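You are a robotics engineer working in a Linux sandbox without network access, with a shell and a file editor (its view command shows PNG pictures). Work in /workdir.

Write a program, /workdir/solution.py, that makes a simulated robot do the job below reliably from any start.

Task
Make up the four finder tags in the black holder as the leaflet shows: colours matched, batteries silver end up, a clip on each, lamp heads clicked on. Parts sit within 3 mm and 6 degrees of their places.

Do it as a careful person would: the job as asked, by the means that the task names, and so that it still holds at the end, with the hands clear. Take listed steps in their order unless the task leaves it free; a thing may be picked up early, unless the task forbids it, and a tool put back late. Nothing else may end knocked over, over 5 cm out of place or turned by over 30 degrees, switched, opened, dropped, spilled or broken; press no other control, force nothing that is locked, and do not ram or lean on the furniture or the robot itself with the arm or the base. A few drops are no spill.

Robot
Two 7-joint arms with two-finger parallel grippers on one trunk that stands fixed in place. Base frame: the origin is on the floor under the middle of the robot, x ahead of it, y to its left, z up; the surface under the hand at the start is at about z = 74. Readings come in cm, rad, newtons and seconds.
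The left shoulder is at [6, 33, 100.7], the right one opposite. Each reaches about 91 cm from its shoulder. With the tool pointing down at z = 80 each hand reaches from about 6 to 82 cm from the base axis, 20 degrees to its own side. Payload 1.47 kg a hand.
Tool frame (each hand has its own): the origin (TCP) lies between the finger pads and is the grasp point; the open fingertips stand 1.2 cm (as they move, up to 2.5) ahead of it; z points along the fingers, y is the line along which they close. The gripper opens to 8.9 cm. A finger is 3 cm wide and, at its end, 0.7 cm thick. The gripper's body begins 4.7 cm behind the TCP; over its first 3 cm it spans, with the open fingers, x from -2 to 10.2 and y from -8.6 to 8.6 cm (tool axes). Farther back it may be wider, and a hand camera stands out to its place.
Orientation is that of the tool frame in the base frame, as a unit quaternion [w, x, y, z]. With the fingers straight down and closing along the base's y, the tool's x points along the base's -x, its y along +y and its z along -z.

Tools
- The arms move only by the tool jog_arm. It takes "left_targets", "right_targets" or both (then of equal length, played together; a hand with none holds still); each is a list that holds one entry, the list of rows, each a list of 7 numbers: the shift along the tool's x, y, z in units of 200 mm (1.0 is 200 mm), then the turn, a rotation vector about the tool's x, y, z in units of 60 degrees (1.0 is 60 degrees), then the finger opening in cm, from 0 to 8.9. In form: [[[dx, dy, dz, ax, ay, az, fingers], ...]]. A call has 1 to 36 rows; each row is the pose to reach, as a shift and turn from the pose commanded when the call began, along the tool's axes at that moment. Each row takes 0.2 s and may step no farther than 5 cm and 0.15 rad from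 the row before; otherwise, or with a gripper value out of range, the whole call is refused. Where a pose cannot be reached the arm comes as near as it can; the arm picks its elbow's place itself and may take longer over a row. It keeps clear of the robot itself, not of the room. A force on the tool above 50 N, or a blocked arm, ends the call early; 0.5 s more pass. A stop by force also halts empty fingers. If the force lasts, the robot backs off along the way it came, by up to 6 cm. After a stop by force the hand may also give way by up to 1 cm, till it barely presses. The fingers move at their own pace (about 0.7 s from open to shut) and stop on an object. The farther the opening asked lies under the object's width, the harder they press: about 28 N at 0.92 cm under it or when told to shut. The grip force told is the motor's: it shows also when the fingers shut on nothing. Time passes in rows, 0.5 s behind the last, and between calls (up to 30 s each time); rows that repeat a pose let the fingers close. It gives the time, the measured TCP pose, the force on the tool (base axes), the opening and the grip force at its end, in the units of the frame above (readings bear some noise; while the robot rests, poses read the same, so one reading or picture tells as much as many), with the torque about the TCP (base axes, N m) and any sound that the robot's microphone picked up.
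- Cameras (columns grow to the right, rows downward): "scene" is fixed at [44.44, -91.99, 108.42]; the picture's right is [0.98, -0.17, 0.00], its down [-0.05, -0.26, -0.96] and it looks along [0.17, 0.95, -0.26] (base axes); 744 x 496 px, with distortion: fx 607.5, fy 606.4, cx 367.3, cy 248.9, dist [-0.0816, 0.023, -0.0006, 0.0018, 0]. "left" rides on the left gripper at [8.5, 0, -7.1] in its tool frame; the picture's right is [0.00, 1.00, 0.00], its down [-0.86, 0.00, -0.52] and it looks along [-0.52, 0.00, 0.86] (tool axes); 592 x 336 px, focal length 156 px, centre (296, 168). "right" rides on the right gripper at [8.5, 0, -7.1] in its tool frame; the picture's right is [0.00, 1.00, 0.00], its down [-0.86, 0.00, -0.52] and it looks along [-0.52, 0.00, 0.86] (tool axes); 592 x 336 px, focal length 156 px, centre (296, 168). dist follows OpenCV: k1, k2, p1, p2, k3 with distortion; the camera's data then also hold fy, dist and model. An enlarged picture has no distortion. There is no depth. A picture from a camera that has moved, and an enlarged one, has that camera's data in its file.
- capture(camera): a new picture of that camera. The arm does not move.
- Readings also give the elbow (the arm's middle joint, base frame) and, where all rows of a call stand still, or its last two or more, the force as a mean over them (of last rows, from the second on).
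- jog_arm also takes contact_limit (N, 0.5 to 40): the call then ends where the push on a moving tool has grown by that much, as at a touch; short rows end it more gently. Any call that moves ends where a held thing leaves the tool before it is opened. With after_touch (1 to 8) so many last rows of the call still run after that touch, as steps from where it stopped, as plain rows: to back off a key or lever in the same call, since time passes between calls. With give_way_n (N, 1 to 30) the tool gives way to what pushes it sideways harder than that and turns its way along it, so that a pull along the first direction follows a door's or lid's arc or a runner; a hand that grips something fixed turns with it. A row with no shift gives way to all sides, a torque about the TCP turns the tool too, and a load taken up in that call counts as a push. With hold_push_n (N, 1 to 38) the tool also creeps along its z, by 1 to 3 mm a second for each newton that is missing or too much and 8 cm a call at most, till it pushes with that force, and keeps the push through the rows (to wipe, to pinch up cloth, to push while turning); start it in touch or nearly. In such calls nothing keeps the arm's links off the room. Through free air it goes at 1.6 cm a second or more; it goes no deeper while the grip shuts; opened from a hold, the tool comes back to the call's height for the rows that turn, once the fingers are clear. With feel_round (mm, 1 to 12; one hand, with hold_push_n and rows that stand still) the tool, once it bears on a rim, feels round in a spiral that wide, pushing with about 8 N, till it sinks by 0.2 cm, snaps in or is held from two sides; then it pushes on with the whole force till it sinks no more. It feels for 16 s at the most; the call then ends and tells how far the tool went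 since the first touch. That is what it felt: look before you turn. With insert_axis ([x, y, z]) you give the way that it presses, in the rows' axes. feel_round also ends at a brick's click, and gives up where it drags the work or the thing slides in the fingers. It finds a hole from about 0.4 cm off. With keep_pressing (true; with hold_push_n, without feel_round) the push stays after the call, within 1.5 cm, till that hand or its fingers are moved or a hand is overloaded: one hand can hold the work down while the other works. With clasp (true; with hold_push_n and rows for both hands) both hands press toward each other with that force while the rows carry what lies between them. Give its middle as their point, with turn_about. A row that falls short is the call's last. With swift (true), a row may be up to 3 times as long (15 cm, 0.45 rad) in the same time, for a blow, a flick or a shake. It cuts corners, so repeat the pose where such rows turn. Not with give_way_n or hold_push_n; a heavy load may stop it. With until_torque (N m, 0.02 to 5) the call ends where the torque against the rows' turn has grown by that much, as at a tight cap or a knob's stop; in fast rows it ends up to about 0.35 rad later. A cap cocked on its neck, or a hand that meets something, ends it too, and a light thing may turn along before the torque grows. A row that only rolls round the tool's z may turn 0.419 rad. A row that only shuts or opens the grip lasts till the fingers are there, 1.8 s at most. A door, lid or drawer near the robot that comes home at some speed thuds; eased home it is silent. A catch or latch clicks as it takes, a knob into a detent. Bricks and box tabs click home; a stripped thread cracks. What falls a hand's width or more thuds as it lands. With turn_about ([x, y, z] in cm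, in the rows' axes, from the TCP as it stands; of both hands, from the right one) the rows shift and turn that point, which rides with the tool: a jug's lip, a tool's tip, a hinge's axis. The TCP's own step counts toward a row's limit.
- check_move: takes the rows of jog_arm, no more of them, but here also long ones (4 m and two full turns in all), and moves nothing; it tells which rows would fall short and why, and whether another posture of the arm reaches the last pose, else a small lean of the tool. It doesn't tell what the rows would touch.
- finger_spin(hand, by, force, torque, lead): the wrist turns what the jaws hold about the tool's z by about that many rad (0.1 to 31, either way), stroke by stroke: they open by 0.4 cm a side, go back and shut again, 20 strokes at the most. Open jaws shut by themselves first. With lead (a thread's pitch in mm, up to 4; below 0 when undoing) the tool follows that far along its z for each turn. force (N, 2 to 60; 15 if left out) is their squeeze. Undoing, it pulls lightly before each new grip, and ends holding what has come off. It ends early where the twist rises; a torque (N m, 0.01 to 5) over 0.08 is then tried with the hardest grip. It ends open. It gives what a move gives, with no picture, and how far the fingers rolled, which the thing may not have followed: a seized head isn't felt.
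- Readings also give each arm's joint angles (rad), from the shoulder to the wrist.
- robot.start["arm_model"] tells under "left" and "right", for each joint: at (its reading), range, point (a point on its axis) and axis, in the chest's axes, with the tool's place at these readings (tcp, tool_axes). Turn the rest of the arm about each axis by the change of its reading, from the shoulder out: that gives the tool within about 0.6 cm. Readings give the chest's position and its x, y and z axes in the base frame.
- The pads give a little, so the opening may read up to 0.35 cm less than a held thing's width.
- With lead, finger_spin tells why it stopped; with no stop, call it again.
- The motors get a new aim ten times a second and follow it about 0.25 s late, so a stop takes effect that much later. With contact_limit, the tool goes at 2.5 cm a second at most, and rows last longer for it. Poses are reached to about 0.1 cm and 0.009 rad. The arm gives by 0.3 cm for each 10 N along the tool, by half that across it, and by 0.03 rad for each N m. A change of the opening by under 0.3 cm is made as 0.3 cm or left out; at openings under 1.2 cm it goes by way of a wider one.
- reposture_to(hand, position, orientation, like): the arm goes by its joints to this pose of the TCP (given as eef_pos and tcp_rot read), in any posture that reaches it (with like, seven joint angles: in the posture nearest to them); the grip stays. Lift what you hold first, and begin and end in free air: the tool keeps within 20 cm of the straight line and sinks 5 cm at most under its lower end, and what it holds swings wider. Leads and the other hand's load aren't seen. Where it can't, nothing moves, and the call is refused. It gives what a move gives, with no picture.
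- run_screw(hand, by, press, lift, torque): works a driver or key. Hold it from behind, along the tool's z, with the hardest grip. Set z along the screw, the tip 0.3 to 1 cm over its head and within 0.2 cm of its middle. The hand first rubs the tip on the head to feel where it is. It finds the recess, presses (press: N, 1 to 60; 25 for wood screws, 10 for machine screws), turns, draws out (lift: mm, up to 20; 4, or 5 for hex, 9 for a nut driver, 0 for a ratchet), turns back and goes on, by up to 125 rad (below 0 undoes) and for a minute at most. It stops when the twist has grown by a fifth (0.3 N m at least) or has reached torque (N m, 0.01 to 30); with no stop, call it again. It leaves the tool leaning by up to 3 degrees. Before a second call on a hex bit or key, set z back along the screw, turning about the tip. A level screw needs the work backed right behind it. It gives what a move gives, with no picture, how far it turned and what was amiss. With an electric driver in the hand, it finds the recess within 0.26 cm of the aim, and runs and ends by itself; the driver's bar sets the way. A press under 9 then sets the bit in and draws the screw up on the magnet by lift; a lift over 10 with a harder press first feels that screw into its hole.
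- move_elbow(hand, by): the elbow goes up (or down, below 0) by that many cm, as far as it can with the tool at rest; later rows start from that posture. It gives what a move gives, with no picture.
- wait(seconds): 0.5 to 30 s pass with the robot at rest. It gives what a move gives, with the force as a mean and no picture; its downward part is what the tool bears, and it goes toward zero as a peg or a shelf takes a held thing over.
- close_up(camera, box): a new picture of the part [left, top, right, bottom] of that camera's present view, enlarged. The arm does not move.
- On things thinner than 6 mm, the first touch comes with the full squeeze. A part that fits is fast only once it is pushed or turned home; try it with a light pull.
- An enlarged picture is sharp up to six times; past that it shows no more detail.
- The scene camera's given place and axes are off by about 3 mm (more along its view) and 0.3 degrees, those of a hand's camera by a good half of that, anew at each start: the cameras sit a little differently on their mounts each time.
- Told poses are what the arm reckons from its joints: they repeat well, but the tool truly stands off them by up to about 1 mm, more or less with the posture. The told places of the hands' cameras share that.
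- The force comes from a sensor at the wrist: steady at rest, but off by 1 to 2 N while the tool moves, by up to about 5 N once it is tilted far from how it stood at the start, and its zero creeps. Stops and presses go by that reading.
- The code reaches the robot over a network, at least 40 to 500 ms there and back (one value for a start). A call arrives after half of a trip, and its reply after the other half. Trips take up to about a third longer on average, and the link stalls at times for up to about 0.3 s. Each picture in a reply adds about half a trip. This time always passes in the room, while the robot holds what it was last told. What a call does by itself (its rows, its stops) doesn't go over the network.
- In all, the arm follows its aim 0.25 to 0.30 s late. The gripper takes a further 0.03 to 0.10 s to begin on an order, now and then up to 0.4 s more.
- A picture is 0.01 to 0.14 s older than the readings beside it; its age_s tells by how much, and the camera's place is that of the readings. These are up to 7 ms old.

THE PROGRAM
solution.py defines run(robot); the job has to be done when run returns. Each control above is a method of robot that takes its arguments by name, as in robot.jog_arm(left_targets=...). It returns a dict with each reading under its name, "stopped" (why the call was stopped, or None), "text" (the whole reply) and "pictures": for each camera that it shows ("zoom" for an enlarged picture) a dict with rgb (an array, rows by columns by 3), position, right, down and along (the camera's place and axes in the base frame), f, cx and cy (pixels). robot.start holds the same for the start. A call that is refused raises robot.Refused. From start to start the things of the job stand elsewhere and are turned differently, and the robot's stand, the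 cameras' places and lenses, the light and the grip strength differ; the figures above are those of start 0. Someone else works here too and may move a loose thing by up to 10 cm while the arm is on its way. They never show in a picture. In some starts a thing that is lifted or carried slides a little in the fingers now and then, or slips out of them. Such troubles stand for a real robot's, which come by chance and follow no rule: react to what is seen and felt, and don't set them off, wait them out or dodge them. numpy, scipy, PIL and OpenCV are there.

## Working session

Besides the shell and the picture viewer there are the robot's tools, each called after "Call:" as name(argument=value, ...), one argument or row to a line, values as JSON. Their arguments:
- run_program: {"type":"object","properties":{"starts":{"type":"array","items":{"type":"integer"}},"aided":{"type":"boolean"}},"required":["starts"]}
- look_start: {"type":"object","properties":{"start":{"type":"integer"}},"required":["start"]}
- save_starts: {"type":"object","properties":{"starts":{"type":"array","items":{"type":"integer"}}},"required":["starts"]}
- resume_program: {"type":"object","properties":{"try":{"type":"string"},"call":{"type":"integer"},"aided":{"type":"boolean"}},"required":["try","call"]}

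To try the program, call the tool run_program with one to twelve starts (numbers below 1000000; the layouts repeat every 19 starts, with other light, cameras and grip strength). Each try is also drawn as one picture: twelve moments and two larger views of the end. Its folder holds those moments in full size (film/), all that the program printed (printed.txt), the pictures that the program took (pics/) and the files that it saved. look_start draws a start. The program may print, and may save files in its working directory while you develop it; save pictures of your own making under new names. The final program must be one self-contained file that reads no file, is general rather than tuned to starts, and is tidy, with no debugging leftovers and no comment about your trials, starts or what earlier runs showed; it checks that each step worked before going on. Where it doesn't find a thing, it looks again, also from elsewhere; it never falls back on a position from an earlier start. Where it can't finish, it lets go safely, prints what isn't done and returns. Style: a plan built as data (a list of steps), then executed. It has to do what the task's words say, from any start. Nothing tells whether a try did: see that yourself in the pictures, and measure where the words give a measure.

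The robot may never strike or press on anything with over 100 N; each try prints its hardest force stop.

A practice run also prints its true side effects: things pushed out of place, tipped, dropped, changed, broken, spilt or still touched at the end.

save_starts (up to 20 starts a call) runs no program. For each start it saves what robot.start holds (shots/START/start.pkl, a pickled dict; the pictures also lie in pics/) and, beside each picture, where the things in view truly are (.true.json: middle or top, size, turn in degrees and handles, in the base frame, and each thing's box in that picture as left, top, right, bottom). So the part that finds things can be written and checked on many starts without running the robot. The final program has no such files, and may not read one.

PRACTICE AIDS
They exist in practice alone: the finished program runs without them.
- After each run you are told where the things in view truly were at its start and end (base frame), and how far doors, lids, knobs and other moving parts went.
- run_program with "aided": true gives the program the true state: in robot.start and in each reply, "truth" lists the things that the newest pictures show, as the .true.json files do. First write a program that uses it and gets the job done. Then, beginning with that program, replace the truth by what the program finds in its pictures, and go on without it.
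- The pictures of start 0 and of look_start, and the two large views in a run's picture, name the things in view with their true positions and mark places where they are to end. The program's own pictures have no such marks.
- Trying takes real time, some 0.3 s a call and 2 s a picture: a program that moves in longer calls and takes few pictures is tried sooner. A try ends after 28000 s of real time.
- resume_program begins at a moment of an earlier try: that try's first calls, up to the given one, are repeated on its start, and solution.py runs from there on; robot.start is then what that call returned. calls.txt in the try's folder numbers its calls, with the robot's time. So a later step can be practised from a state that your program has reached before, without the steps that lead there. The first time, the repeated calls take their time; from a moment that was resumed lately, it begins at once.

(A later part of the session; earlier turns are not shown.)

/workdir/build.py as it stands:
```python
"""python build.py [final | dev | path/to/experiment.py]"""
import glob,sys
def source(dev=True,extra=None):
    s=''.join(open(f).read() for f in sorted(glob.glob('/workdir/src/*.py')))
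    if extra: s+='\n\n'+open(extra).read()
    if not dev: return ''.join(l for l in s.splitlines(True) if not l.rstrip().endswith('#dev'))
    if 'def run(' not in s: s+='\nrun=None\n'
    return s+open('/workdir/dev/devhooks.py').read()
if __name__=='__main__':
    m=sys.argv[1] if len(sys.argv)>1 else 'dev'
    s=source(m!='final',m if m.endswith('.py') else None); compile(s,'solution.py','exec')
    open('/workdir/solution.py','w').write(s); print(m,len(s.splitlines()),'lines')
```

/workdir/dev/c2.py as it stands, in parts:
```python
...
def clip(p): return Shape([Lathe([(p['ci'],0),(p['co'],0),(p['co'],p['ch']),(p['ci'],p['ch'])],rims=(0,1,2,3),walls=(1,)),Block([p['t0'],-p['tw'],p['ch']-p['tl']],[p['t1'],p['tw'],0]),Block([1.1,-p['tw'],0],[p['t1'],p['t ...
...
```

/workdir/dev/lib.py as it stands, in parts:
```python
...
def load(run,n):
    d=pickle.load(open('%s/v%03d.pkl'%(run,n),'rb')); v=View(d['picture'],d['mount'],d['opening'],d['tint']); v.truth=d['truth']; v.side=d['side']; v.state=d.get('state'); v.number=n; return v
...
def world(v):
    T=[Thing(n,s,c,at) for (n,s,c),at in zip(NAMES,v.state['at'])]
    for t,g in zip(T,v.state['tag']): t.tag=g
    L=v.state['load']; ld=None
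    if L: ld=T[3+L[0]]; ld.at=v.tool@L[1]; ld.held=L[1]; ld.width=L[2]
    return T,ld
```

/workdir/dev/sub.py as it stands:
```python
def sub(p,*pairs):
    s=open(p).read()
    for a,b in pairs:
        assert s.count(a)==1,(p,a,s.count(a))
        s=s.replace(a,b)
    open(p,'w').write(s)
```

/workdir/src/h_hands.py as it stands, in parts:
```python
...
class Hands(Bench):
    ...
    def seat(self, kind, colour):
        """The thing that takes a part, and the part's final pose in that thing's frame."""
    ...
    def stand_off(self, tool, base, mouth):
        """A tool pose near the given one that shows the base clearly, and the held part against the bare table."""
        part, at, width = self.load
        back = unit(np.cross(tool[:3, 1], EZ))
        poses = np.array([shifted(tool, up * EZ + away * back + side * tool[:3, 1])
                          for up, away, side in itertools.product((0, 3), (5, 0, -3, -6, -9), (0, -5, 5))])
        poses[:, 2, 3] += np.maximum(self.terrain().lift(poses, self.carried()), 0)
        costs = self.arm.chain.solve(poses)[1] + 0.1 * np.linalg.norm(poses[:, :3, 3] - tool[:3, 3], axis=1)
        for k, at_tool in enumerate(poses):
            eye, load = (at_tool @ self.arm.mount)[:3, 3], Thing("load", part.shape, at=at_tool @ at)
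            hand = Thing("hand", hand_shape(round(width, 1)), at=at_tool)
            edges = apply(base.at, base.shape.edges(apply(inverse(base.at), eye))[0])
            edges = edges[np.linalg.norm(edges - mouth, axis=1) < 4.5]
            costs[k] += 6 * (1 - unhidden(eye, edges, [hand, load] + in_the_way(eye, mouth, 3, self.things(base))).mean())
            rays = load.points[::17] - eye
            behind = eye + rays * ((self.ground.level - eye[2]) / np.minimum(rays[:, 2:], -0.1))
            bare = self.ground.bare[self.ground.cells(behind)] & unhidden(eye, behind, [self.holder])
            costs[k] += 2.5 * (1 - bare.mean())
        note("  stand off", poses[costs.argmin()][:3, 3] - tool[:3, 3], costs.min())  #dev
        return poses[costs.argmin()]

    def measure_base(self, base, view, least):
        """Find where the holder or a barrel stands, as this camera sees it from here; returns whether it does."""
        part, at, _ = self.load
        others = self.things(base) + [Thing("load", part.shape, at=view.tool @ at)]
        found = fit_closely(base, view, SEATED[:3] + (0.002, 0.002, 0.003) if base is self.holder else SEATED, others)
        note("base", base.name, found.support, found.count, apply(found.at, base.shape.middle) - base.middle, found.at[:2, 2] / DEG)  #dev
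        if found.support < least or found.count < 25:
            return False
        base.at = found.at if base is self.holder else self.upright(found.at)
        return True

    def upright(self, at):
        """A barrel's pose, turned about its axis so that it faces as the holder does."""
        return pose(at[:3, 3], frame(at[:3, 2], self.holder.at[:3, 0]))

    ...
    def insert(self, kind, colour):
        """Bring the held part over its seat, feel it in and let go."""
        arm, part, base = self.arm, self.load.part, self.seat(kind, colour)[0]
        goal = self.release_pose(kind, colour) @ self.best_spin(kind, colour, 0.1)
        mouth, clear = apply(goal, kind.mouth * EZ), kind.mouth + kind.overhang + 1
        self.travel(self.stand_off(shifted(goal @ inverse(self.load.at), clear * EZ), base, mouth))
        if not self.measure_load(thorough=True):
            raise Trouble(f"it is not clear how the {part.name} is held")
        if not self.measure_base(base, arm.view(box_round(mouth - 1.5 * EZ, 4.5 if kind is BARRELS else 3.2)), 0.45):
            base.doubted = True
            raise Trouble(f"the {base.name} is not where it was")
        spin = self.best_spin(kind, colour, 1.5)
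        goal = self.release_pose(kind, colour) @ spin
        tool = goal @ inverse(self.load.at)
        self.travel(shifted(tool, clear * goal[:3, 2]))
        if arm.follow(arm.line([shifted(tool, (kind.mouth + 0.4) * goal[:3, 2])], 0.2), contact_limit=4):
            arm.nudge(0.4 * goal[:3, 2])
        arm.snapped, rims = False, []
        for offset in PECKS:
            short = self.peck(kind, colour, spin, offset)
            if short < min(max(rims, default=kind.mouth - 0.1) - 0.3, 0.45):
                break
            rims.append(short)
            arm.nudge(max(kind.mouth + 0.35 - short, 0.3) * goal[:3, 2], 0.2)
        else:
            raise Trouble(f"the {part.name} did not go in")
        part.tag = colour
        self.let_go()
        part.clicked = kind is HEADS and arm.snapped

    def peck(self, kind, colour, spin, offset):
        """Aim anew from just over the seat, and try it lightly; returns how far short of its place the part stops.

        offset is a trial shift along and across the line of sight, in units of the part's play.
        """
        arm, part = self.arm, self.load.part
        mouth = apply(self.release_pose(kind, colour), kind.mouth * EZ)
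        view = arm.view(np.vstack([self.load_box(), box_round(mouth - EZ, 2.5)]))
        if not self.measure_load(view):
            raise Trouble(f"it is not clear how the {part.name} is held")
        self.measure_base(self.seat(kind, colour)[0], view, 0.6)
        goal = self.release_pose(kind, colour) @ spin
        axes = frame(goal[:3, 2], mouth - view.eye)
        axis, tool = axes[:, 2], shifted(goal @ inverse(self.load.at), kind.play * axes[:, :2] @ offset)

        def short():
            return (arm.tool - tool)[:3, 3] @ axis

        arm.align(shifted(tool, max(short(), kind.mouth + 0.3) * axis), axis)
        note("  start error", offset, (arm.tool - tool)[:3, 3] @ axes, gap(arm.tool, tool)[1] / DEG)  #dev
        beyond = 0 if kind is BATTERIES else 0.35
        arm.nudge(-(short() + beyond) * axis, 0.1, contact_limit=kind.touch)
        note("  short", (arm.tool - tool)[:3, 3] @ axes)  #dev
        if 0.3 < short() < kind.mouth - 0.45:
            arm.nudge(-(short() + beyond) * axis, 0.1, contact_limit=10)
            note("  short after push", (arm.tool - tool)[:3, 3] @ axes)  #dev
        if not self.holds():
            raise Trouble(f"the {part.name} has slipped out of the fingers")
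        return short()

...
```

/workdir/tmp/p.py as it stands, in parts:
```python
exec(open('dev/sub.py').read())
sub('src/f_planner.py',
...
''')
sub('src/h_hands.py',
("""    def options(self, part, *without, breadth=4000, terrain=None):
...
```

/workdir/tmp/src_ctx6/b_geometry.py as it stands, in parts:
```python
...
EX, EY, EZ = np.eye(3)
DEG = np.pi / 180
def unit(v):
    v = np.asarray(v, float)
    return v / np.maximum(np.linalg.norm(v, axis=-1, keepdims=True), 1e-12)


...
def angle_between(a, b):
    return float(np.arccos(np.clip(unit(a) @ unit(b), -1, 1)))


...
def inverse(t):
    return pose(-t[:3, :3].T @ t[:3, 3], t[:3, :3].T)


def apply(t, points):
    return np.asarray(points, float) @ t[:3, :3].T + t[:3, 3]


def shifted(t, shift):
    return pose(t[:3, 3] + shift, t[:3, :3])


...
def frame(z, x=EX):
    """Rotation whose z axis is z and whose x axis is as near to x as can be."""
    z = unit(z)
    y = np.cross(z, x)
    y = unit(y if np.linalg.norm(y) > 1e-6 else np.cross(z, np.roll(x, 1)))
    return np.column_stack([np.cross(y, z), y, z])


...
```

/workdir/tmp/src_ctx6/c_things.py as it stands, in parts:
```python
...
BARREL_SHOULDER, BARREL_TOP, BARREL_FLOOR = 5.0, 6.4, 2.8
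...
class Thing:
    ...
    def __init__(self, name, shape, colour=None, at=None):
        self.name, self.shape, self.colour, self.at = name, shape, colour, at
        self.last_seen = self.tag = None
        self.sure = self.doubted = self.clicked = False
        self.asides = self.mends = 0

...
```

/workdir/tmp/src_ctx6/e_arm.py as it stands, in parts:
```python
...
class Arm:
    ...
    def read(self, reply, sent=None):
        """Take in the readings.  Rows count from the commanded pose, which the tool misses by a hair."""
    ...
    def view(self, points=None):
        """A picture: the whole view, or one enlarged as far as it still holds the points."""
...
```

```bash
cd /workdir && cat > tmp/w4.py <<'E'
exec(open('/workdir/dev/lib.py').read())
import re
out=[]
for f in sorted(glob.glob('runs/02[2345]*/log.txt')):
    run=f[:-8]; v=-1; cur=None
    for l in open(f,errors='ignore'):
        if l.startswith('   view'): v=int(l.split()[1])
        if l.startswith('MOVE'):
            k=[k for k in ('barrel','battery','clip','head') if k in l][0]; cur=dict(run=run,kind=k,colour=l.split()[1],shorts=[],bases=[])
            out.append(cur)
        if l.startswith('base'): cur['bases'].append((v,float(l.split(' [')[0].split()[-2]),float(l.split(' [')[0].split()[-1])))
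        m=re.match(r'  short \[.* (\S+)\]',l)
        if m: cur['shorts'].append(float(m.group(1)))
res=[]
for c in out:
    if not c['shorts'] or c['kind']=='barrel': continue
    v0=load(c['run'],c['bases'][0][0]); v=load(c['run'],c['bases'][1][0]); T,ld=world(v)
    b=[t for t in T if t.name==c['colour']+' barrel'][0]; top=apply(b.at,BARREL_TOP*EZ)
    e=[]
    for t,nm in ((b,'barrel'),(ld,c['kind'])):
        tt=min((x for x in v.truth if x['name'].endswith(nm)),key=lambda x:np.linalg.norm(x['centre']-t.middle))
        e.append(tt['centre']-t.middle)
    c.update(rel=e[0]-e[1],line=unit(top-v0.eye),line1=unit(top-v.eye),side=v.side); res.append(c)
pickle.dump(res,open('tmp/w4.pkl','wb'))
E
python tmp/w4.py; cat > tmp/w5.py <<'E'
import pickle,numpy as np
np.set_printoptions(precision=2,suppress=True)
R=pickle.load(open('tmp/w4.pkl','rb'))
for kind in ('battery','clip','head'):
    C=[c for c in R if c['kind']==kind]; sl=np.array([np.degrees(np.arccos(-c['line'][2])) for c in C]); sl1=np.array([np.degrees(np.arccos(-c['line1'][2])) for c in C])
    print(kind,len(C),'slant',np.percentile(sl,[10,50,90]),'peck slant',np.percentile(sl1,[10,50,90]),'remeasured',np.mean([c['bases'][1][1]>=.6 and c['bases'][1][2]>=25 for c in C]))
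    if kind=='head':
        C=[c for c in C if c['shorts'][-1]<.3]
        z=np.array([c['rel'][2] for c in C]); s=np.array([c['shorts'][-1] for c in C]); print('fit',np.polyfit(s,z,1),np.corrcoef(s,z)[0,1],z.mean(),z.std())
        al=np.array([c['rel'][:2]@c['line'][:2]/np.hypot(*c['line'][:2]) for c in C]); ac=np.array([np.cross(c['line'][:2],c['rel'][:2])/np.hypot(*c['line'][:2]) for c in C])
        tan=np.array([np.hypot(*c['line'][:2])/-c['line'][2] for c in C])
        print('along',al.mean(),al.std(),'across',ac.mean(),ac.std(),'corr',np.corrcoef(al,-(s-.07)*tan)[0,1],np.polyfit(-(s-.07)*tan,al,1))
    for c in C:
        if len(c['shorts'])>1: print('   ',c['run'][5:],c['colour'],c['side'],len(c['shorts']),c['shorts'][0],c['shorts'][-1],'rel',c['rel'],'line',c['line'],c['line1'],c['bases'][:2])
E
python tmp/w5.py 2>&1 | grep -v Deprec
```

```text
  al=np.array([c['rel'][:2]@c['line'][:2]/np.hypot(*c['line'][:2]) for c in C]); ac=np.array([np.cross(c['line'][:2],c['rel'][:2])/np.hypot(*c['line'][:2]) for c in C])
battery 132 slant [ 5.96 22.98 30.28] peck slant [25.05 26.13 27.46] remeasured 1.0
    024_start62 red left 3 1.327 -0.066 rel [-0.31  0.01 -0.45] line [-0.34 -0.   -0.94] [-0.47  0.01 -0.88] [(50, 0.737, 123.979), (51, 0.788, 107.605)]
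    024_start66 green left 2 1.326 -0.05 rel [-0.28  0.15 -0.46] line [-0.09  0.01 -1.  ] [-0.45  0.1  -0.89] [(75, 0.959, 108.798), (76, 0.717, 103.203)]
clip 129 slant [13.72 17.05 25.39] peck slant [ 1.35  2.33 13.89] remeasured 0.9922480620155039
    022_start49 blue left 2 1.23 -0.104 rel [ 0.04  0.02 -0.16] line [-0.2   0.05 -0.98] [-0.6   0.16 -0.78] [(130, 0.888, 110.256), (131, 0.963, 81.234)]
    023_start55 blue right 3 1.334 -0.043 rel [-0.12 -0.16 -0.1 ] line [-0.53 -0.72 -0.44] [-0.56 -0.79 -0.26] [(134, 0.926, 131.572), (135, 0.876, 127.576)]
    024_start74 blue right 3 1.371 0.005 rel [-0.1  -0.07 -0.03] line [-0.52 -0.74 -0.43] [-0.56 -0.79 -0.25] [(136, 0.918, 134.147), (137, 0.857, 128.162)]
head 126 slant [ 2.88 22.92 33.22] peck slant [14.11 23.74 30.51] remeasured 0.0
fit [ 0.85 -0.15] 0.8171963297186603 -0.09511059403908609 0.0718791015874118
along 0.05681302290684068 0.08083108006264365 across 0.006222134928456433 0.051240200573445846 corr 0.27813433929328973 [0.73 0.05]
    022_start45 blue left 3 0.435 -0.094 rel [ 0.09  0.02 -0.2 ] line [ 0.34  0.21 -0.92] [ 0.44  0.26 -0.86] [(146, 0.8, 68.33), (147, 0.928, 8.442)]
    023_start57 green right 2 0.548 0.01 rel [-0.03  0.14 -0.14] line [ 0.26  0.55 -0.79] [-0.    0.39 -0.92] [(162, 0.76, 73.158), (163, 0.982, 5.842)]
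    023_start58 green right 2 0.646 0.106 rel [ 0.03  0.13 -0.1 ] line [ 0.26  0.56 -0.78] [-0.    0.41 -0.91] [(184, 0.784, 77.517), (185, 0.935, 10.047)]
    024_start59 yellow right 3 0.455 -0.072 rel [ 0.08 -0.02 -0.19] line [ 0.36 -0.11 -0.92] [ 0.48 -0.14 -0.87] [(174, 0.864, 67.496), (175, 0.986, 7.666)]
    024_start64 red left 3 0.521 0.002 rel [ 0.07  0.02 -0.17] line [ 0.09 -0.68 -0.73] [ 0.25 -0.45 -0.86] [(147, 0.75, 72.76), (148, 0.996, 5.782)]
    024_start66 red left 2 0.549 0.006 rel [-0.04 -0.11 -0.18] line [ 0.11 -0.55 -0.83] [-0.1  -0.36 -0.93] [(151, 0.8, 68.833), (152, 0.953, 6.362)]
    024_start66 blue left 2 0.445 -0.098 rel [ 0.04  0.04 -0.27] line [ 0.34  0.18 -0.92] [ 0.44  0.24 -0.86] [(178, 0.825, 62.839), (179, 0.804, 7.176)]
    025_start63 yellow left 2 0.446 -0.071 rel [-0.06 -0.06 -0.28] line [-0.39 -0.08 -0.92] [-0.49 -0.09 -0.87] [(8, 0.774, 74.164), (9, 0.894, 10.089)]
    025_start63 red left 15 0.473 -0.039 rel [ 0.1  -0.31 -0.25] line [ 0.1  -0.53 -0.84] [-0.1  -0.39 -0.92] [(33, 0.72, 62.188), (34, 0.864, 17.793)]
    025_start63 green left 3 0.423 -0.199 rel [ 0.27  0.11 -0.29] line [ 0.31  0.1  -0.94] [ 0.44  0.13 -0.89] [(63, 0.66, 73.694), (64, 0.812, 18.58)]
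```

```bash
cd /workdir && cat > tmp/w6.py <<'E'
exec(open('/workdir/dev/lib.py').read())
np.set_printoptions(precision=2,suppress=True)
R=pickle.load(open('tmp/w4.pkl','rb'))
for kind in ('battery','clip','head'):
    E=[]
    for c in R:
        if c['kind']!=kind: continue
        v=load(c['run'],c['bases'][1][0]); T,ld=world(v); b=[t for t in T if t.name==c['colour']+' barrel'][0]
        tt=min((x for x in v.truth if x['name'].endswith(kind)),key=lambda x:np.linalg.norm(x['centre']-ld.middle))
        e=tt['centre']-ld.middle
        E.append([T[0].at[2,3]-74,b.at[2,3]-74.6,-e[2],e@unit(ld.middle-v.eye),c['side']=='left'])
    E=np.array(E); print(kind,'belief-true z: holder, barrel, load; load along ray',E.mean(0),E.std(0))
E
python tmp/w6.py
```

```text
battery belief-true z: holder, barrel, load; load along ray [-0.07  0.02 -0.08 -0.1   0.7 ] [0.06 0.05 0.09 0.11 0.46]
clip belief-true z: holder, barrel, load; load along ray [-0.07  0.06 -0.06 -0.06  0.36] [0.06 0.04 0.07 0.07 0.48]
head belief-true z: holder, barrel, load; load along ray [-0.07  0.04 -0.06 -0.06  0.45] [0.06 0.05 0.08 0.08 0.5 ]
```

```bash
cd /workdir && python - <<'E'
exec(open('dev/sub.py').read())
sub('src/c_things.py', ("self.last_seen = self.tag = None", "self.last_seen = self.seen_from = self.tag = None"))
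sub('src/h_hands.py',
('''        base.at = found.at if base is self.holder else self.upright(found.at)
''','''        base.at, base.seen_from = found.at if base is self.holder else self.upright(found.at), view.eye
'''),
('''            costs[k] += 2.5 * (1 - bare.mean())
''','''            costs[k] += 2.5 * (1 - bare.mean()) + 2 * angle_between(eye - mouth, EZ)
'''),
('''            short = self.peck(kind, colour, spin, offset)
            if short < min(max(rims, default=kind.mouth - 0.1) - 0.3, 0.45):
''','''            rim = max(rims, default=kind.mouth - 0.1)
            short = self.peck(kind, colour, spin, offset, np.clip(kind.mouth - rim, -0.3, 0.5))
            if short < min(rim - 0.3, 0.45):
'''),
('''    def peck(self, kind, colour, spin, offset):''','''    def peck(self, kind, colour, spin, offset, deeper):'''),
('''in units of the part's play.
        """
        arm, part = self.arm, self.load.part
''','''in units of the part's play.
        A seat whose rim is felt deeper than it was seen also lies farther along the line of sight.
        """
        arm, part, base = self.arm, self.load.part, self.seat(kind, colour)[0]
'''),
('''        self.measure_base(self.seat(kind, colour)[0], view, 0.6)
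''','''        self.measure_base(base, view, 0.6)
'''),
('''        axes = frame(goal[:3, 2], mouth - view.eye)
        axis, tool = axes[:, 2], shifted(goal @ inverse(self.load.at), kind.play * axes[:, :2] @ offset)
''','''        axes = frame(goal[:3, 2], mouth - base.seen_from)
        farther = deeper * np.tan(min(angle_between(base.seen_from - mouth, axes[:, 2]), 35 * DEG))
        axis, aside = axes[:, 2], axes[:, :2] @ (kind.play * np.array(offset) + (farther, 0))
        tool = shifted(goal @ inverse(self.load.at), aside)
'''))
E
python build.py dev
```

```text
dev 2448 lines
```

Call:
run_program(
  starts=[63,67,62,86,70,71,72,75,76,77,78,79],
  aided=true,
)

```text
start 63: the program ran to its end; ended at 1250 s after 601 calls; force stops 0; side effects: none; picture: runs/027_start63/film.png
truly, at the start (base frame, cm): tag barrel middle [31.9, 27.8, 77.2], turned 158.0 degrees; battery middle [46.1, 18.3, 76.7], turned -90.0 degrees; parcel clip middle [42.5, -4.5, 74.4], turned 100.0 degrees; tag barrel middle [51.1, 3.6, 77.2], turned 143.0 degrees; battery middle [46.1, 13.1, 76.7], turned -90.0 degrees; parcel clip middle [31.6, -11.9, 74.4], turned 15.0 degrees; tag barrel middle [51.1, 13.9, 77.2], turned -82.0 degrees; battery middle [46.1, 7.9, 76.7], turned -90.0 degrees; parcel clip middle [32.5, -20.8, 74.4], turned 118.0 degrees; tag barrel middle [32.9, 14.8, 77.2], turned -175.0 degrees; battery middle [46.1, 2.7, 76.7], turned -90.0 degrees; parcel clip middle [35.1, 5.4, 74.4], turned 58.0 degrees; lamp head middle [52.1, -5.2, 75.3], turned -96.0 degrees; lamp head middle [37.6, -7.6, 75.3], turned -106.0 degrees; lamp head middle [50.2, -18.5, 75.3], turned 65.0 degrees; lamp head middle [39.9, -18.0, 75.3], turned 87.0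 degrees
truly, at the end (base frame, cm): tag barrel middle [57.1, 5.3, 77.8], turned 160.0 degrees; parcel clip middle [57.0, 5.3, 78.7], turned -87.0 degrees; tag barrel middle [57.1, -0.9, 77.8], turned 144.0 degrees; parcel clip middle [57.0, -7.1, 78.7], turned -90.0 degrees; tag barrel middle [57.1, -7.1, 77.8], turned -82.0 degrees; parcel clip middle [56.9, -13.3, 78.7], turned -87.0 degrees; tag barrel middle [57.1, -13.3, 77.8], turned -174.0 degrees; parcel clip middle [57.0, -0.9, 78.7], turned -89.0 degrees; lamp head middle [57.1, 5.3, 82.5], turned -175.0 degrees; lamp head middle [57.1, -0.9, 82.5], turned -163.0 degrees; lamp head middle [57.2, -7.2, 82.6], turned -47.0 degrees; lamp head middle [57.1, -13.3, 82.5], turned -149.0 degrees; tag leaflet middle [74.7, -6.2, 87.3], turned -83.0 degrees
the right arm was stopped: stopped in row 4 (right hand): the held thing left the tool; the commande; trying again
the green lamp head has been moved; trying again
All four tags are made up.

start 67: the program ran to its end; ended at 953 s after 521 calls; force stops 0; side effects: none; picture: runs/027_start67/film.png
truly, at the start (base frame, cm): tag barrel middle [42.7, 25.4, 77.2], turned -136.0 degrees; battery middle [51.1, 18.3, 76.7], turned -90.0 degrees; parcel clip middle [59.7, -16.2, 75.2], turned -63.0 degrees; tag barrel middle [39.8, 6.6, 77.2], turned 121.0 degrees; battery middle [51.1, 13.1, 76.7], turned -90.0 degrees; parcel clip middle [40.0, -11.7, 74.4], turned -26.0 degrees; tag barrel middle [58.1, 19.4, 77.2], turned 155.0 degrees; battery middle [51.1, 7.9, 76.7], turned -90.0 degrees; parcel clip middle [41.7, -18.2, 74.4], turned 60.0 degrees; tag barrel middle [47.1, 11.4, 77.2], turned 132.0 degrees; battery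 middle [51.1, 2.7, 76.7], turned -90.0 degrees; parcel clip middle [61.3, -28.0, 74.4], turned 82.0 degrees; lamp head middle [42.6, -4.1, 75.3], turned 49.0 degrees; lamp head middle [49.9, -5.7, 75.3], turned -46.0 degrees; lamp head middle [34.7, -3.4, 75.3], turned -143.0 degrees; lamp head middle [68.7, -25.2, 75.3], turned -135.0 degrees
truly, at the end (base frame, cm): tag barrel middle [62.1, 5.3, 77.8], turned -135.0 degrees; parcel clip middle [62.0, -13.3, 78.7], turned -90.0 degrees; tag barrel middle [62.1, -0.9, 77.8], turned 122.0 degrees; parcel clip middle [62.0, 5.4, 78.7], turned -89.0 degrees; tag barrel middle [62.1, -7.1, 77.8], turned 154.0 degrees; parcel clip middle [62.0, -0.9, 78.7], turned -91.0 degrees; tag barrel middle [62.1, -13.3, 77.8], turned 132.0 degrees; battery middle [62.1, -0.9, 79.6], turned -80.0 degrees; parcel clip middle [62.0, -7.1, 78.7], turned -91.0 degrees; lamp head middle [62.1, 5.3, 82.5], turned 150.0 degrees; lamp head middle [62.1, -0.9, 82.5], turned -165.0 degrees; lamp head middle [62.1, -7.1, 82.5], turned -150.0 degrees; lamp head middle [62.1, -13.3, 82.5], turned 165.0 degrees; white plug middle [38.6, 43.0, 74.5], turned 180.0 degrees; yellow plug middle [46.8, 47.6, 74.6], turned 180.0 degrees; tag leaflet middle [77.3, 6.0, 87.3], turned -78.0 degrees
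All four tags are made up.

start 62: the program ran to its end; ended at 869 s after 517 calls; force stops 0; side effects: none; picture: runs/027_start62/film.png
truly, at the start (base frame, cm): tag barrel middle [40.4, 12.1, 77.2], turned 89.0 degrees; battery middle [46.1, 23.3, 76.7], turned -90.0 degrees; parcel clip middle [43.3, 1.4, 74.4], turned 109.0 degrees; tag barrel middle [35.0, 23.1, 77.2], turned -152.0 degrees; battery middle [46.1, 18.1, 76.7], turned -90.0 degrees; parcel clip middle [36.0, 16.2, 74.4], turned -70.0 degrees; tag barrel middle [38.4, -4.9, 77.2], turned -129.0 degrees; battery middle [46.1, 12.9, 76.7], turned -90.0 degrees; parcel clip middle [59.7, -18.0, 74.4], turned -168.0 degrees; tag barrel middle [32.0, -4.4, 77.2], turned 1.0 degrees; battery middle [46.1, 7.7, 76.7], turned -90.0 degrees; parcel clip middle [32.0, -22.2, 74.4], turned -167.0 degrees; lamp head middle [55.1, -23.8, 75.3], turned -102.0 degrees; lamp head middle [40.0, -25.4, 75.3], turned 125.0 degrees; lamp head middle [34.3, -14.0, 75.3], turned -16.0 degrees; lamp head middle [39.2, -20.0, 75.3], turned -130.0 degrees
truly, at the end (base frame, cm): tag barrel middle [57.1, 10.4, 77.8], turned 89.0 degrees; parcel clip middle [56.9, 10.3, 78.7], turned -91.0 degrees; tag barrel middle [57.1, 4.1, 77.8], turned -152.0 degrees; parcel clip middle [57.0, -2.1, 78.7], turned -91.0 degrees; tag barrel middle [57.1, -2.1, 77.8], turned -130.0 degrees; parcel clip middle [57.0, 4.1, 78.7], turned -89.0 degrees; tag barrel middle [57.1, -8.3, 77.8], turned 2.0 degrees; parcel clip middle [57.0, -8.3, 78.7], turned -90.0 degrees; lamp head middle [57.1, 10.4, 82.5], turned 139.0 degrees; lamp head middle [57.1, 4.1, 82.5], turned 149.0 degrees; lamp head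 middle [57.1, -2.1, 82.5], turned 166.0 degrees; lamp head middle [57.1, -8.3, 82.5], turned -150.0 degrees; white plug middle [33.6, 48.0, 74.5], turned -180.0 degrees; yellow plug middle [41.8, 52.7, 74.6], turned -180.0 degrees; green plug middle [37.7, 38.6, 74.5], turned -180.0 degrees; red plug middle [50.0, 51.8, 74.6], turned -180.0 degrees
the green lamp head has been moved; trying again
All four tags are made up.

start 86: the program ran to its end; ended at 977 s after 505 calls; force stops 0; side effects: none; picture: runs/027_start86/film.png
truly, at the start (base frame, cm): tag barrel middle [42.7, 25.4, 77.2], turned -136.0 degrees; battery middle [51.1, 18.3, 76.7], turned -90.0 degrees; parcel clip middle [59.7, -16.2, 75.2], turned -63.0 degrees; tag barrel middle [39.8, 6.6, 77.2], turned 121.0 degrees; battery middle [51.1, 13.1, 76.7], turned -90.0 degrees; parcel clip middle [40.0, -11.7, 74.4], turned -26.0 degrees; tag barrel middle [58.1, 19.4, 77.2], turned 155.0 degrees; battery middle [51.1, 7.9, 76.7], turned -90.0 degrees; parcel clip middle [41.7, -18.2, 74.4], turned 60.0 degrees; tag barrel middle [47.1, 11.4, 77.2], turned 132.0 degrees; battery middle [51.1, 2.7, 76.7], turned -90.0 degrees; parcel clip middle [61.3, -28.0, 74.4], turned 82.0 degrees; lamp head middle [42.6, -4.1, 75.3], turned 49.0 degrees; lamp head middle [49.9, -5.6, 75.3], turned -46.0 degrees; lamp head middle [34.7, -3.4, 75.3], turned -143.0 degrees; lamp head middle [68.7, -25.1, 75.3], turned -135.0 degrees
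truly, at the end (base frame, cm): tag barrel middle [62.1, 5.4, 77.8], turned -135.0 degrees; parcel clip middle [62.0, -13.3, 78.7], turned -89.0 degrees; tag barrel middle [62.1, -0.9, 77.8], turned 120.0 degrees; parcel clip middle [61.9, 5.4, 78.7], turned -91.0 degrees; tag barrel middle [62.1, -7.1, 77.8], turned 155.0 degrees; parcel clip middle [61.9, -0.8, 78.7], turned -91.0 degrees; tag barrel middle [62.1, -13.3, 77.8], turned 132.0 degrees; battery middle [62.1, -0.9, 79.6], turned -78.0 degrees; parcel clip middle [62.0, -7.1, 78.7], turned -89.0 degrees; lamp head middle [62.1, 5.3, 82.6], turned -151.0 degrees; lamp head middle [62.1, -0.9, 82.5], turned -164.0 degrees; lamp head middle [62.1, -7.1, 82.5], turned -150.0 degrees; lamp head middle [62.1, -13.3, 82.5], turned -90.0 degrees; white plug middle [38.6, 43.0, 74.5], turned -180.0 degrees; yellow plug middle [46.8, 47.7, 74.6], turned -180.0 degrees; tag leaflet middle [77.3, 6.0, 87.3], turned -78.0 degrees
All four tags are made up.

start 70: the program ran to its end; ended at 1066 s after 552 calls; force stops 0; side effects: none; picture: runs/027_start70/film.png
truly, at the start (base frame, cm): tag barrel middle [46.8, 45.6, 77.2], turned -162.0 degrees; battery middle [51.1, 28.3, 76.7], turned -90.0 degrees; parcel clip middle [35.6, 24.0, 74.4], turned 35.0 degrees; tag barrel middle [64.0, 29.1, 77.2], turned -164.0 degrees; battery middle [51.1, 23.1, 76.7], turned -90.0 degrees; parcel clip middle [58.2, 27.3, 74.4], turned 61.0 degrees; tag barrel middle [54.1, 38.6, 77.2], turned 95.0 degrees; battery middle [51.1, 17.9, 76.7], turned -90.0 degrees; parcel clip middle [41.9, -0.1, 74.4], turned -7.0 degrees; tag barrel middle [42.9, 17.2, 77.2], turned -76.0 degrees; battery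 middle [51.1, 12.7, 76.7], turned -90.0 degrees; parcel clip middle [54.6, 6.4, 74.4], turned 170.0 degrees; lamp head middle [56.2, -10.4, 75.3], turned -136.0 degrees; lamp head middle [48.5, 5.5, 75.3], turned -173.0 degrees; lamp head middle [49.7, -19.8, 75.3], turned 160.0 degrees; lamp head middle [39.6, -12.2, 75.3], turned 160.0 degrees
truly, at the end (base frame, cm): parcel clip middle [62.0, -3.3, 78.7], turned -91.0 degrees; tag barrel middle [62.1, 2.9, 77.8], turned 95.0 degrees; tag barrel middle [62.1, -3.3, 77.8], turned -78.0 degrees; parcel clip middle [62.0, 2.9, 78.7], turned -92.0 degrees; lamp head middle [62.1, 2.9, 82.5], turned 177.0 degrees; lamp head middle [62.1, -3.3, 82.5], turned -151.0 degrees; tag leaflet middle [81.1, 8.3, 87.3], turned -79.0 degrees; green plug middle [42.7, 43.6, 74.5], turned -180.0 degrees
All four tags are made up.

start 71: the program ran to its end; ended at 1038 s after 529 calls; force stops 0; side effects: none; picture: runs/027_start71/film.png
truly, at the start (base frame, cm): tag barrel middle [37.0, -5.4, 77.2], turned 113.0 degrees; battery middle [46.1, 8.3, 76.7], turned -90.0 degrees; parcel clip middle [40.1, -32.2, 74.4], turned -106.0 degrees; tag barrel middle [52.0, 13.0, 77.2], turned 6.0 degrees; battery middle [46.1, 3.1, 76.7], turned -90.0 degrees; parcel clip middle [56.6, 5.2, 74.4], turned 56.0 degrees; tag barrel middle [46.3, 16.3, 77.2], turned -117.0 degrees; battery middle [46.1, -2.1, 76.7], turned -90.0 degrees; parcel clip middle [42.6, -13.6, 74.4], turned 18.0 degrees; tag barrel middle [37.3, 4.1, 77.2], turned -171.0 degrees; battery middle [46.1, -7.3, 76.7], turned -90.0 degrees; parcel clip middle [31.9, -37.7, 74.4], turned 10.0 degrees; lamp head middle [49.8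, -7.1, 75.3], turned 79.0 degrees; lamp head middle [36.2, -15.3, 75.3], turned -32.0 degrees; lamp head middle [37.6, -26.8, 75.3], turned -173.0 degrees; lamp head middle [49.2, -14.3, 75.3], turned -72.0 degrees
truly, at the end (base frame, cm): tag barrel middle [57.1, -4.7, 77.8], turned 112.0 degrees; parcel clip middle [57.0, -17.1, 78.7], turned -91.0 degrees; tag barrel middle [57.1, -10.8, 77.8], turned 6.0 degrees; parcel clip middle [57.0, -4.7, 78.7], turned -92.0 degrees; tag barrel middle [57.1, -17.1, 77.8], turned -114.0 degrees; parcel clip middle [57.0, -10.8, 78.7], turned -89.0 degrees; tag barrel middle [57.1, -23.3, 77.8], turned -170.0 degrees; parcel clip middle [57.0, -23.3, 78.7], turned -89.0 degrees; lamp head middle [57.1, -4.7, 82.5], turned 107.0 degrees; lamp head middle [57.1, -10.8, 82.5], turned 151.0 degrees; lamp head middle [57.1, -17.1, 82.5], turned -104.0 degrees; lamp head middle [57.1, -23.3, 82.5], turned -180.0 degrees; tag leaflet middle [77.2, -3.4, 87.3], turned -101.0 degrees; white plug middle [33.6, 33.0, 74.5], turned -180.0 degrees; yellow plug middle [41.8, 37.7, 74.6], turned -180.0 degrees; red plug middle [50.0, 36.8, 74.6], turned -180.0 degrees
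the left arm was stopped: stopped in row 8 (left hand): the held thing left the tool; the commanded ; trying again
All four tags are made up.

start 72: the program ran to its end; ended at 908 s after 535 calls; force stops 0; side effects: none; picture: runs/027_start72/film.png
truly, at the start (base frame, cm): tag barrel middle [40.8, -8.2, 77.2], turned 69.0 degrees; battery middle [46.1, 8.3, 76.7], turned -90.0 degrees; parcel clip middle [32.8, -28.1, 74.4], turned 147.0 degrees; tag barrel middle [38.8, 11.0, 77.2], turned 180.0 degrees; battery middle [46.1, 3.1, 76.7], turned -90.0 degrees; parcel clip middle [54.3, -33.8, 74.4], turned -109.0 degrees; tag barrel middle [45.2, 18.7, 77.2], turned -167.0 degrees; battery middle [46.1, -2.1, 76.7], turned -90.0 degrees; parcel clip middle [39.7, -40.7, 74.4], turned 3.0 degrees; tag barrel middle [65.0, 11.1, 77.2], turned -40.0 degrees; battery middle [46.1, -7.3, 76.7], turned -90.0 degrees; parcel clip middle [34.5, -21.2, 74.4], turned 75.0 degrees; lamp head middle [32.6, -34.4, 75.3], turned 8.0 degrees; lamp head middle [51.5, -17.0, 75.3], turned -17.0 degrees; lamp head middle [34.5, -13.3, 75.3], turned 175.0 degrees; lamp head middle [42.3, -15.3, 75.3], turned -91.0 degrees
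truly, at the end (base frame, cm): tag barrel middle [57.1, -4.7, 77.8], turned 68.0 degrees; parcel clip middle [57.0, -17.1, 78.7], turned -90.0 degrees; tag barrel middle [57.1, -10.8, 77.8], turned 179.0 degrees; parcel clip middle [57.0, -10.8, 78.7], turned -89.0 degrees; tag barrel middle [57.1, -17.0, 77.8], turned -166.0 degrees; battery middle [57.1, -10.8, 79.6], turned -103.0 degrees; parcel clip middle [57.0, -23.3, 78.7], turned -89.0 degrees; tag barrel middle [57.1, -23.3, 77.8], turned -85.0 degrees; parcel clip middle [57.0, -4.7, 78.7], turned -89.0 degrees; lamp head middle [57.1, -4.7, 82.5], turned 42.0 degrees; lamp head middle [57.1, -10.8, 82.5], turned 153.0 degrees; lamp head middle [57.1, -17.0, 82.5], turned -165.0 degrees; lamp head middle [57.1, -23.3, 82.5], turned -180.0 degrees; tag leaflet middle [80.9, -16.3, 87.3], turned -108.0 degrees; white plug middle [33.6, 33.0, 74.5], turned -180.0 degrees; yellow plug middle [41.8, 37.7, 74.6], turned -180.0 degrees
the right arm was stopped: stopped in row 10 (right hand): the held thing left the tool; the command; trying again
All four tags are made up.

start 75: the program ran to its end; ended at 925 s after 512 calls; force stops 0; side effects: none; picture: runs/027_start75/film.png
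truly, at the start (base frame, cm): tag barrel middle [42.2, -0.1, 77.2], turned 102.0 degrees; battery middle [56.1, 8.3, 76.7], turned -90.0 degrees; parcel clip middle [45.4, -18.6, 74.4], turned -178.0 degrees; tag barrel middle [73.7, 11.3, 77.2], turned -77.0 degrees; battery middle [56.1, 3.1, 76.7], turned -90.0 degrees; parcel clip middle [51.0, 5.3, 75.2], turned -169.0 degrees; tag barrel middle [42.8, -25.1, 77.2], turned -8.0 degrees; battery middle [56.1, -2.1, 76.7], turned -90.0 degrees; parcel clip middle [62.6, -35.0, 74.4], turned -55.0 degrees; tag barrel middle [64.7, 3.3, 77.2], turned -165.0 degrees; battery middle [56.1, -7.3, 76.7], turned -90.0 degrees; parcel clip middle [58.5, -15.5, 74.4], turned 176.0 degrees; lamp head middle [45.6, -6.8, 75.3], turned 146.0 degrees; lamp head middle [52.1, -13.4, 75.3], turned 73.0 degrees; lamp head middle [48.3, -31.3, 75.3], turned -80.0 degrees; lamp head middle [44.4, -39.6, 75.3], turned 121.0 degrees
truly, at the end (base frame, cm): tag barrel middle [67.1, -4.6, 77.8], turned 102.0 degrees; parcel clip middle [67.0, -10.9, 78.7], turned -92.0 degrees; tag barrel middle [67.1, -10.9, 77.8], turned -79.0 degrees; parcel clip middle [67.0, -23.3, 78.7], turned -91.0 degrees; tag barrel middle [67.0, -17.1, 77.8], turned -8.0 degrees; parcel clip middle [66.9, -17.1, 78.7], turned -89.0 degrees; tag barrel middle [67.1, -23.3, 77.8], turned -165.0 degrees; parcel clip middle [67.0, -4.6, 78.7], turned -90.0 degrees; lamp head middle [67.1, -4.6, 82.5], turned 134.0 degrees; lamp head middle [67.1, -10.9, 82.5], turned 164.0 degrees; lamp head middle [67.1, -17.1, 82.6], turned -90.0 degrees; lamp head middle [67.1, -23.3, 82.5], turned -91.0 degrees; tag leaflet middle [82.6, -21.3, 87.3], turned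 -97.0 degrees; white plug middle [43.6, 33.0, 74.5], turned 180.0 degrees; yellow plug middle [51.8, 37.6, 74.6], turned 180.0 degrees; green plug middle [47.7, 23.6, 74.5], turned 180.0 degrees
All four tags are made up.

start 76: the program ran to its end; ended at 902 s after 569 calls; force stops 0; side effects: none; picture: runs/027_start76/film.png
truly, at the start (base frame, cm): tag barrel middle [53.3, 4.1, 77.2], turned -170.0 degrees; battery middle [61.1, 8.3, 76.7], turned -90.0 degrees; parcel clip middle [52.0, -15.2, 74.4], turned 47.0 degrees; tag barrel middle [57.3, -14.7, 77.2], turned 84.0 degrees; battery middle [61.1, 3.1, 76.7], turned -90.0 degrees; parcel clip middle [54.7, -38.1, 74.4], turned -171.0 degrees; tag barrel middle [52.2, -21.5, 77.2], turned 20.0 degrees; battery middle [61.1, -2.1, 76.7], turned -90.0 degrees; parcel clip middle [73.7, -34.4, 74.4], turned -156.0 degrees; tag barrel middle [68.9, 4.2, 77.2], turned -70.0 degrees; battery middle [61.1, -7.3, 76.7], turned -90.0 degrees; parcel clip middle [47.8, -20.2, 74.4], turned -129.0 degrees; lamp head middle [50.4, -7.2, 75.3], turned 26.0 degrees; lamp head middle [63.7, -16.3, 75.3], turned -120.0 degrees; lamp head middle [52.8, -27.7, 75.3], turned 33.0 degrees; lamp head middle [64.5, -10.3, 75.3], turned -159.0 degrees
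truly, at the end (base frame, cm): tag barrel middle [72.1, -4.7, 77.8], turned -140.0 degrees; parcel clip middle [72.0, -4.6, 78.7], turned -89.0 degrees; tag barrel middle [72.1, -10.8, 77.8], turned 83.0 degrees; parcel clip middle [72.0, -17.1, 78.7], turned -90.0 degrees; tag barrel middle [72.1, -17.1, 77.8], turned 20.0 degrees; parcel clip middle [72.0, -23.3, 78.7], turned -90.0 degrees; tag barrel middle [72.1, -23.3, 77.8], turned -70.0 degrees; parcel clip middle [72.0, -10.9, 78.7], turned -89.0 degrees; lamp head middle [72.1, -4.7, 82.5], turned -135.0 degrees; lamp head middle [72.1, -10.8, 82.5], turned 35.0 degrees; lamp head middle [72.1, -17.1, 82.5], turned -89.0 degrees; lamp head middle [72.1, -23.3, 82.5], turned 161.0 degrees; white plug middle [48.6, 33.0, 74.5], turned 180.0 degrees; tag leaflet middle [94.6, -15.3, 87.3], turned -91.0 degrees; green plug middle [52.7, 23.6, 74.5], turned 180.0 degrees
the red lamp head has been moved; trying again
the right arm was stopped: stopped in row 6 (right hand): the held thing left the tool; the commande; trying again
the right arm was stopped: stopped in row 9 (right hand): the held thing left the tool; the commande; trying again
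All four tags are made up.

start 77: the program ran to its end; ended at 1246 s after 613 calls; force stops 0; side effects: none; picture: runs/027_start77/film.png
truly, at the start (base frame, cm): tag barrel middle [67.2, -1.9, 77.2], turned -130.0 degrees; battery middle [61.1, 18.3, 76.7], turned -90.0 degrees; parcel clip middle [66.5, 2.7, 75.2], turned 27.0 degrees; tag barrel middle [64.4, 8.0, 77.2], turned -5.0 degrees; battery middle [61.1, 13.1, 76.7], turned -90.0 degrees; parcel clip middle [46.6, 0.8, 74.4], turned 28.0 degrees; tag barrel middle [63.6, 27.8, 77.2], turned 99.0 degrees; battery middle [61.1, 7.9, 76.7], turned -90.0 degrees; parcel clip middle [52.3, -23.9, 74.4], turned -144.0 degrees; tag barrel middle [48.8, -13.7, 77.2], turned 130.0 degrees; battery middle [61.1, 2.7, 76.7], turned -90.0 degrees; parcel clip middle [63.5, -14.4, 75.7], turned 43.0 degrees; lamp head middle [54.4, 2.4, 75.3], turned -28.0 degrees; lamp head middle [71.0, -22.6, 75.3], turned -40.0 degrees; lamp head middle [52.0, -6.4, 75.3], turned 119.0 degrees; lamp head middle [63.3, -6.8, 75.3], turned -139.0 degrees
truly, at the end (base frame, cm): tag barrel middle [72.1, 5.3, 77.8], turned -130.0 degrees; parcel clip middle [72.0, -7.1, 78.7], turned -90.0 degrees; tag barrel middle [72.1, -0.9, 77.8], turned -6.0 degrees; parcel clip middle [72.0, 5.3, 78.7], turned -89.0 degrees; tag barrel middle [72.1, -7.1, 77.8], turned 114.0 degrees; parcel clip middle [72.0, -0.8, 78.7], turned -88.0 degrees; tag barrel middle [72.1, -13.3, 77.8], turned 130.0 degrees; parcel clip middle [72.0, -13.3, 78.7], turned -91.0 degrees; lamp head middle [72.1, 5.3, 82.5], turned -150.0 degrees; lamp head middle [72.1, -0.9, 82.5], turned 99.0 degrees; lamp head middle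 [72.1, -7.1, 82.5], turned -90.0 degrees; lamp head middle [72.1, -13.3, 82.5], turned -176.0 degrees; white plug middle [48.6, 43.0, 74.5], turned -180.0 degrees; yellow plug middle [56.8, 47.7, 74.6], turned -180.0 degrees; green plug middle [52.7, 33.6, 74.5], turned -180.0 degrees
the yellow lamp head has been moved; trying again
the blue lamp head can't be fitted as it is held; trying again
All four tags are made up.

start 78: the program ran to its end; ended at 957 s after 500 calls; force stops 0; side effects: none; picture: runs/027_start78/film.png
truly, at the start (base frame, cm): tag barrel middle [53.7, 1.5, 77.2], turned 35.0 degrees; battery middle [51.1, 23.3, 76.7], turned -90.0 degrees; parcel clip middle [42.9, 21.4, 74.4], turned 20.0 degrees; tag barrel middle [48.2, 31.8, 77.2], turned -41.0 degrees; battery middle [51.1, 18.1, 76.7], turned -90.0 degrees; parcel clip middle [62.4, 17.9, 74.4], turned -31.0 degrees; tag barrel middle [67.0, -21.6, 77.2], turned -87.0 degrees; battery middle [51.1, 12.9, 76.7], turned -90.0 degrees; parcel clip middle [36.1, -20.1, 74.4], turned 100.0 degrees; tag barrel middle [57.8, 23.0, 77.2], turned 132.0 degrees; battery middle [51.1, 7.7, 76.7], turned -90.0 degrees; parcel clip middle [56.8, -26.3, 74.4], turned -132.0 degrees; lamp head middle [42.5, -24.0, 75.3], turned 60.0 degrees; lamp head middle [54.7, 6.5, 75.2], turned -31.0 degrees; lamp head middle [44.9, 2.4, 75.3], turned 114.0 degrees; lamp head middle [37.3, -11.7, 75.3], turned 108.0 degrees
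truly, at the end (base frame, cm): tag barrel middle [62.1, 10.3, 77.8], turned 38.0 degrees; parcel clip middle [61.9, 4.1, 78.7], turned -91.0 degrees; tag barrel middle [62.1, 4.1, 77.8], turned -41.0 degrees; battery middle [62.2, -2.1, 79.6], turned -92.0 degrees; parcel clip middle [62.0, 10.3, 78.7], turned -91.0 degrees; tag barrel middle [62.1, -2.1, 77.8], turned -88.0 degrees; parcel clip middle [62.0, -8.3, 78.7], turned -89.0 degrees; tag barrel middle [62.2, -8.3, 77.8], turned 147.0 degrees; battery middle [62.0, 4.1, 79.6], turned -81.0 degrees; parcel clip middle [62.0, -2.1, 78.7], turned -89.0 degrees; lamp head middle [62.1, 10.3, 82.5], turned -151.0 degrees; lamp head middle [62.0, 4.1, 82.6], turned 172.0 degrees; lamp head middle [62.1, -2.1, 82.5], turned -151.0 degrees; lamp head middle [62.2, -8.3, 82.5], turned -74.0 degrees; white plug middle [38.6, 48.0, 74.5], turned -180.0 degrees; yellow plug middle [46.8, 52.7, 74.6], turned -180.0 degrees
All four tags are made up.

start 79: the program ran to its end; ended at 1029 s after 515 calls; force stops 0; side effects: none; picture: runs/027_start79/film.png
truly, at the start (base frame, cm): tag barrel middle [35.2, 11.3, 77.2], turned 30.0 degrees; battery middle [46.1, 8.3, 76.7], turned -90.0 degrees; parcel clip middle [63.1, -36.9, 74.4], turned -89.0 degrees; tag barrel middle [48.0, -15.4, 77.2], turned 164.0 degrees; battery middle [46.1, 3.1, 76.7], turned -90.0 degrees; parcel clip middle [49.0, -35.7, 74.6], turned -49.0 degrees; tag barrel middle [44.8, -10.6, 77.2], turned 37.0 degrees; battery middle [46.1, -2.1, 76.7], turned -90.0 degrees; parcel clip middle [33.5, -13.1, 74.4], turned -2.0 degrees; tag barrel middle [35.2, -4.8, 77.2], turned -169.0 degrees; battery middle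 [46.1, -7.3, 76.7], turned -90.0 degrees; parcel clip middle [62.0, -29.5, 74.4], turned 63.0 degrees; lamp head middle [34.5, -30.9, 75.3], turned 0.0 degrees; lamp head middle [35.3, -39.3, 75.3], turned 127.0 degrees; lamp head middle [37.9, -20.7, 75.3], turned 114.0 degrees; lamp head middle [43.4, -40.2, 75.3], turned 81.0 degrees
truly, at the end (base frame, cm): tag barrel middle [57.1, -4.6, 77.8], turned 31.0 degrees; parcel clip middle [57.0, -10.9, 78.7], turned -89.0 degrees; tag barrel middle [57.1, -10.9, 77.8], turned 159.0 degrees; parcel clip middle [57.0, -23.4, 78.7], turned -89.0 degrees; tag barrel middle [57.1, -17.1, 77.8], turned 53.0 degrees; parcel clip middle [57.0, -4.6, 78.7], turned -89.0 degrees; tag barrel middle [57.1, -23.3, 77.8], turned 161.0 degrees; parcel clip middle [57.0, -17.1, 78.7], turned -89.0 degrees; lamp head middle [57.1, -4.6, 82.5], turned 121.0 degrees; lamp head middle [57.2, -10.9, 82.6], turned -165.0 degrees; lamp head middle [57.1, -17.1, 82.5], turned -76.0 degrees; lamp head middle [57.1, -23.3, 82.6], turned 167.0 degrees; steel roller middle [50.8, -60.0, 76.4], turned 0.0 degrees; brake roller middle [56.5, -60.0, 76.4], turned 0.0 degrees; tag leaflet middle [79.9, -13.1, 87.3], turned -84.0 degrees; green plug middle [37.7, 23.6, 74.5], turned -180.0 degrees
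All four tags are made up.
```

```bash
cd /workdir && ls && wc -l src/*.py && ls runs | tail -20 && cat build.py
```

```text
build.py
dev
pics
runs
shots
solution.py
src
start0
tmp
    13 src/a_head.py
   212 src/b_geometry.py
   182 src/c_things.py
   447 src/d_vision.py
   192 src/e_arm.py
   323 src/f_planner.py
   317 src/g_bench.py
   346 src/h_hands.py
   343 src/i_job.py
  2375 total
024_start65
024_start66
024_start67
024_start69
024_start74
024_start85
025_start63
026_start67
027_start62
027_start63
027_start67
027_start70
027_start71
027_start72
027_start75
027_start76
027_start77
027_start78
027_start79
027_start86
"""python build.py [final | dev | path/to/experiment.py]"""
import glob,sys
def source(dev=True,extra=None):
    s=''.join(open(f).read() for f in sorted(glob.glob('/workdir/src/*.py')))
    if extra: s+='\n\n'+open(extra).read()
    if not dev: return ''.join(l for l in s.splitlines(True) if not l.rstrip().endswith('#dev'))
    if 'def run(' not in s: s+='\nrun=None\n'
    return s+open('/workdir/dev/devhooks.py').read()
if __name__=='__main__':
    m=sys.argv[1] if len(sys.argv)>1 else 'dev'
    s=source(m!='final',m if m.endswith('.py') else None); compile(s,'solution.py','exec')
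    open('/workdir/solution.py','w').write(s); print(m,len(s.splitlines()),'lines')
```

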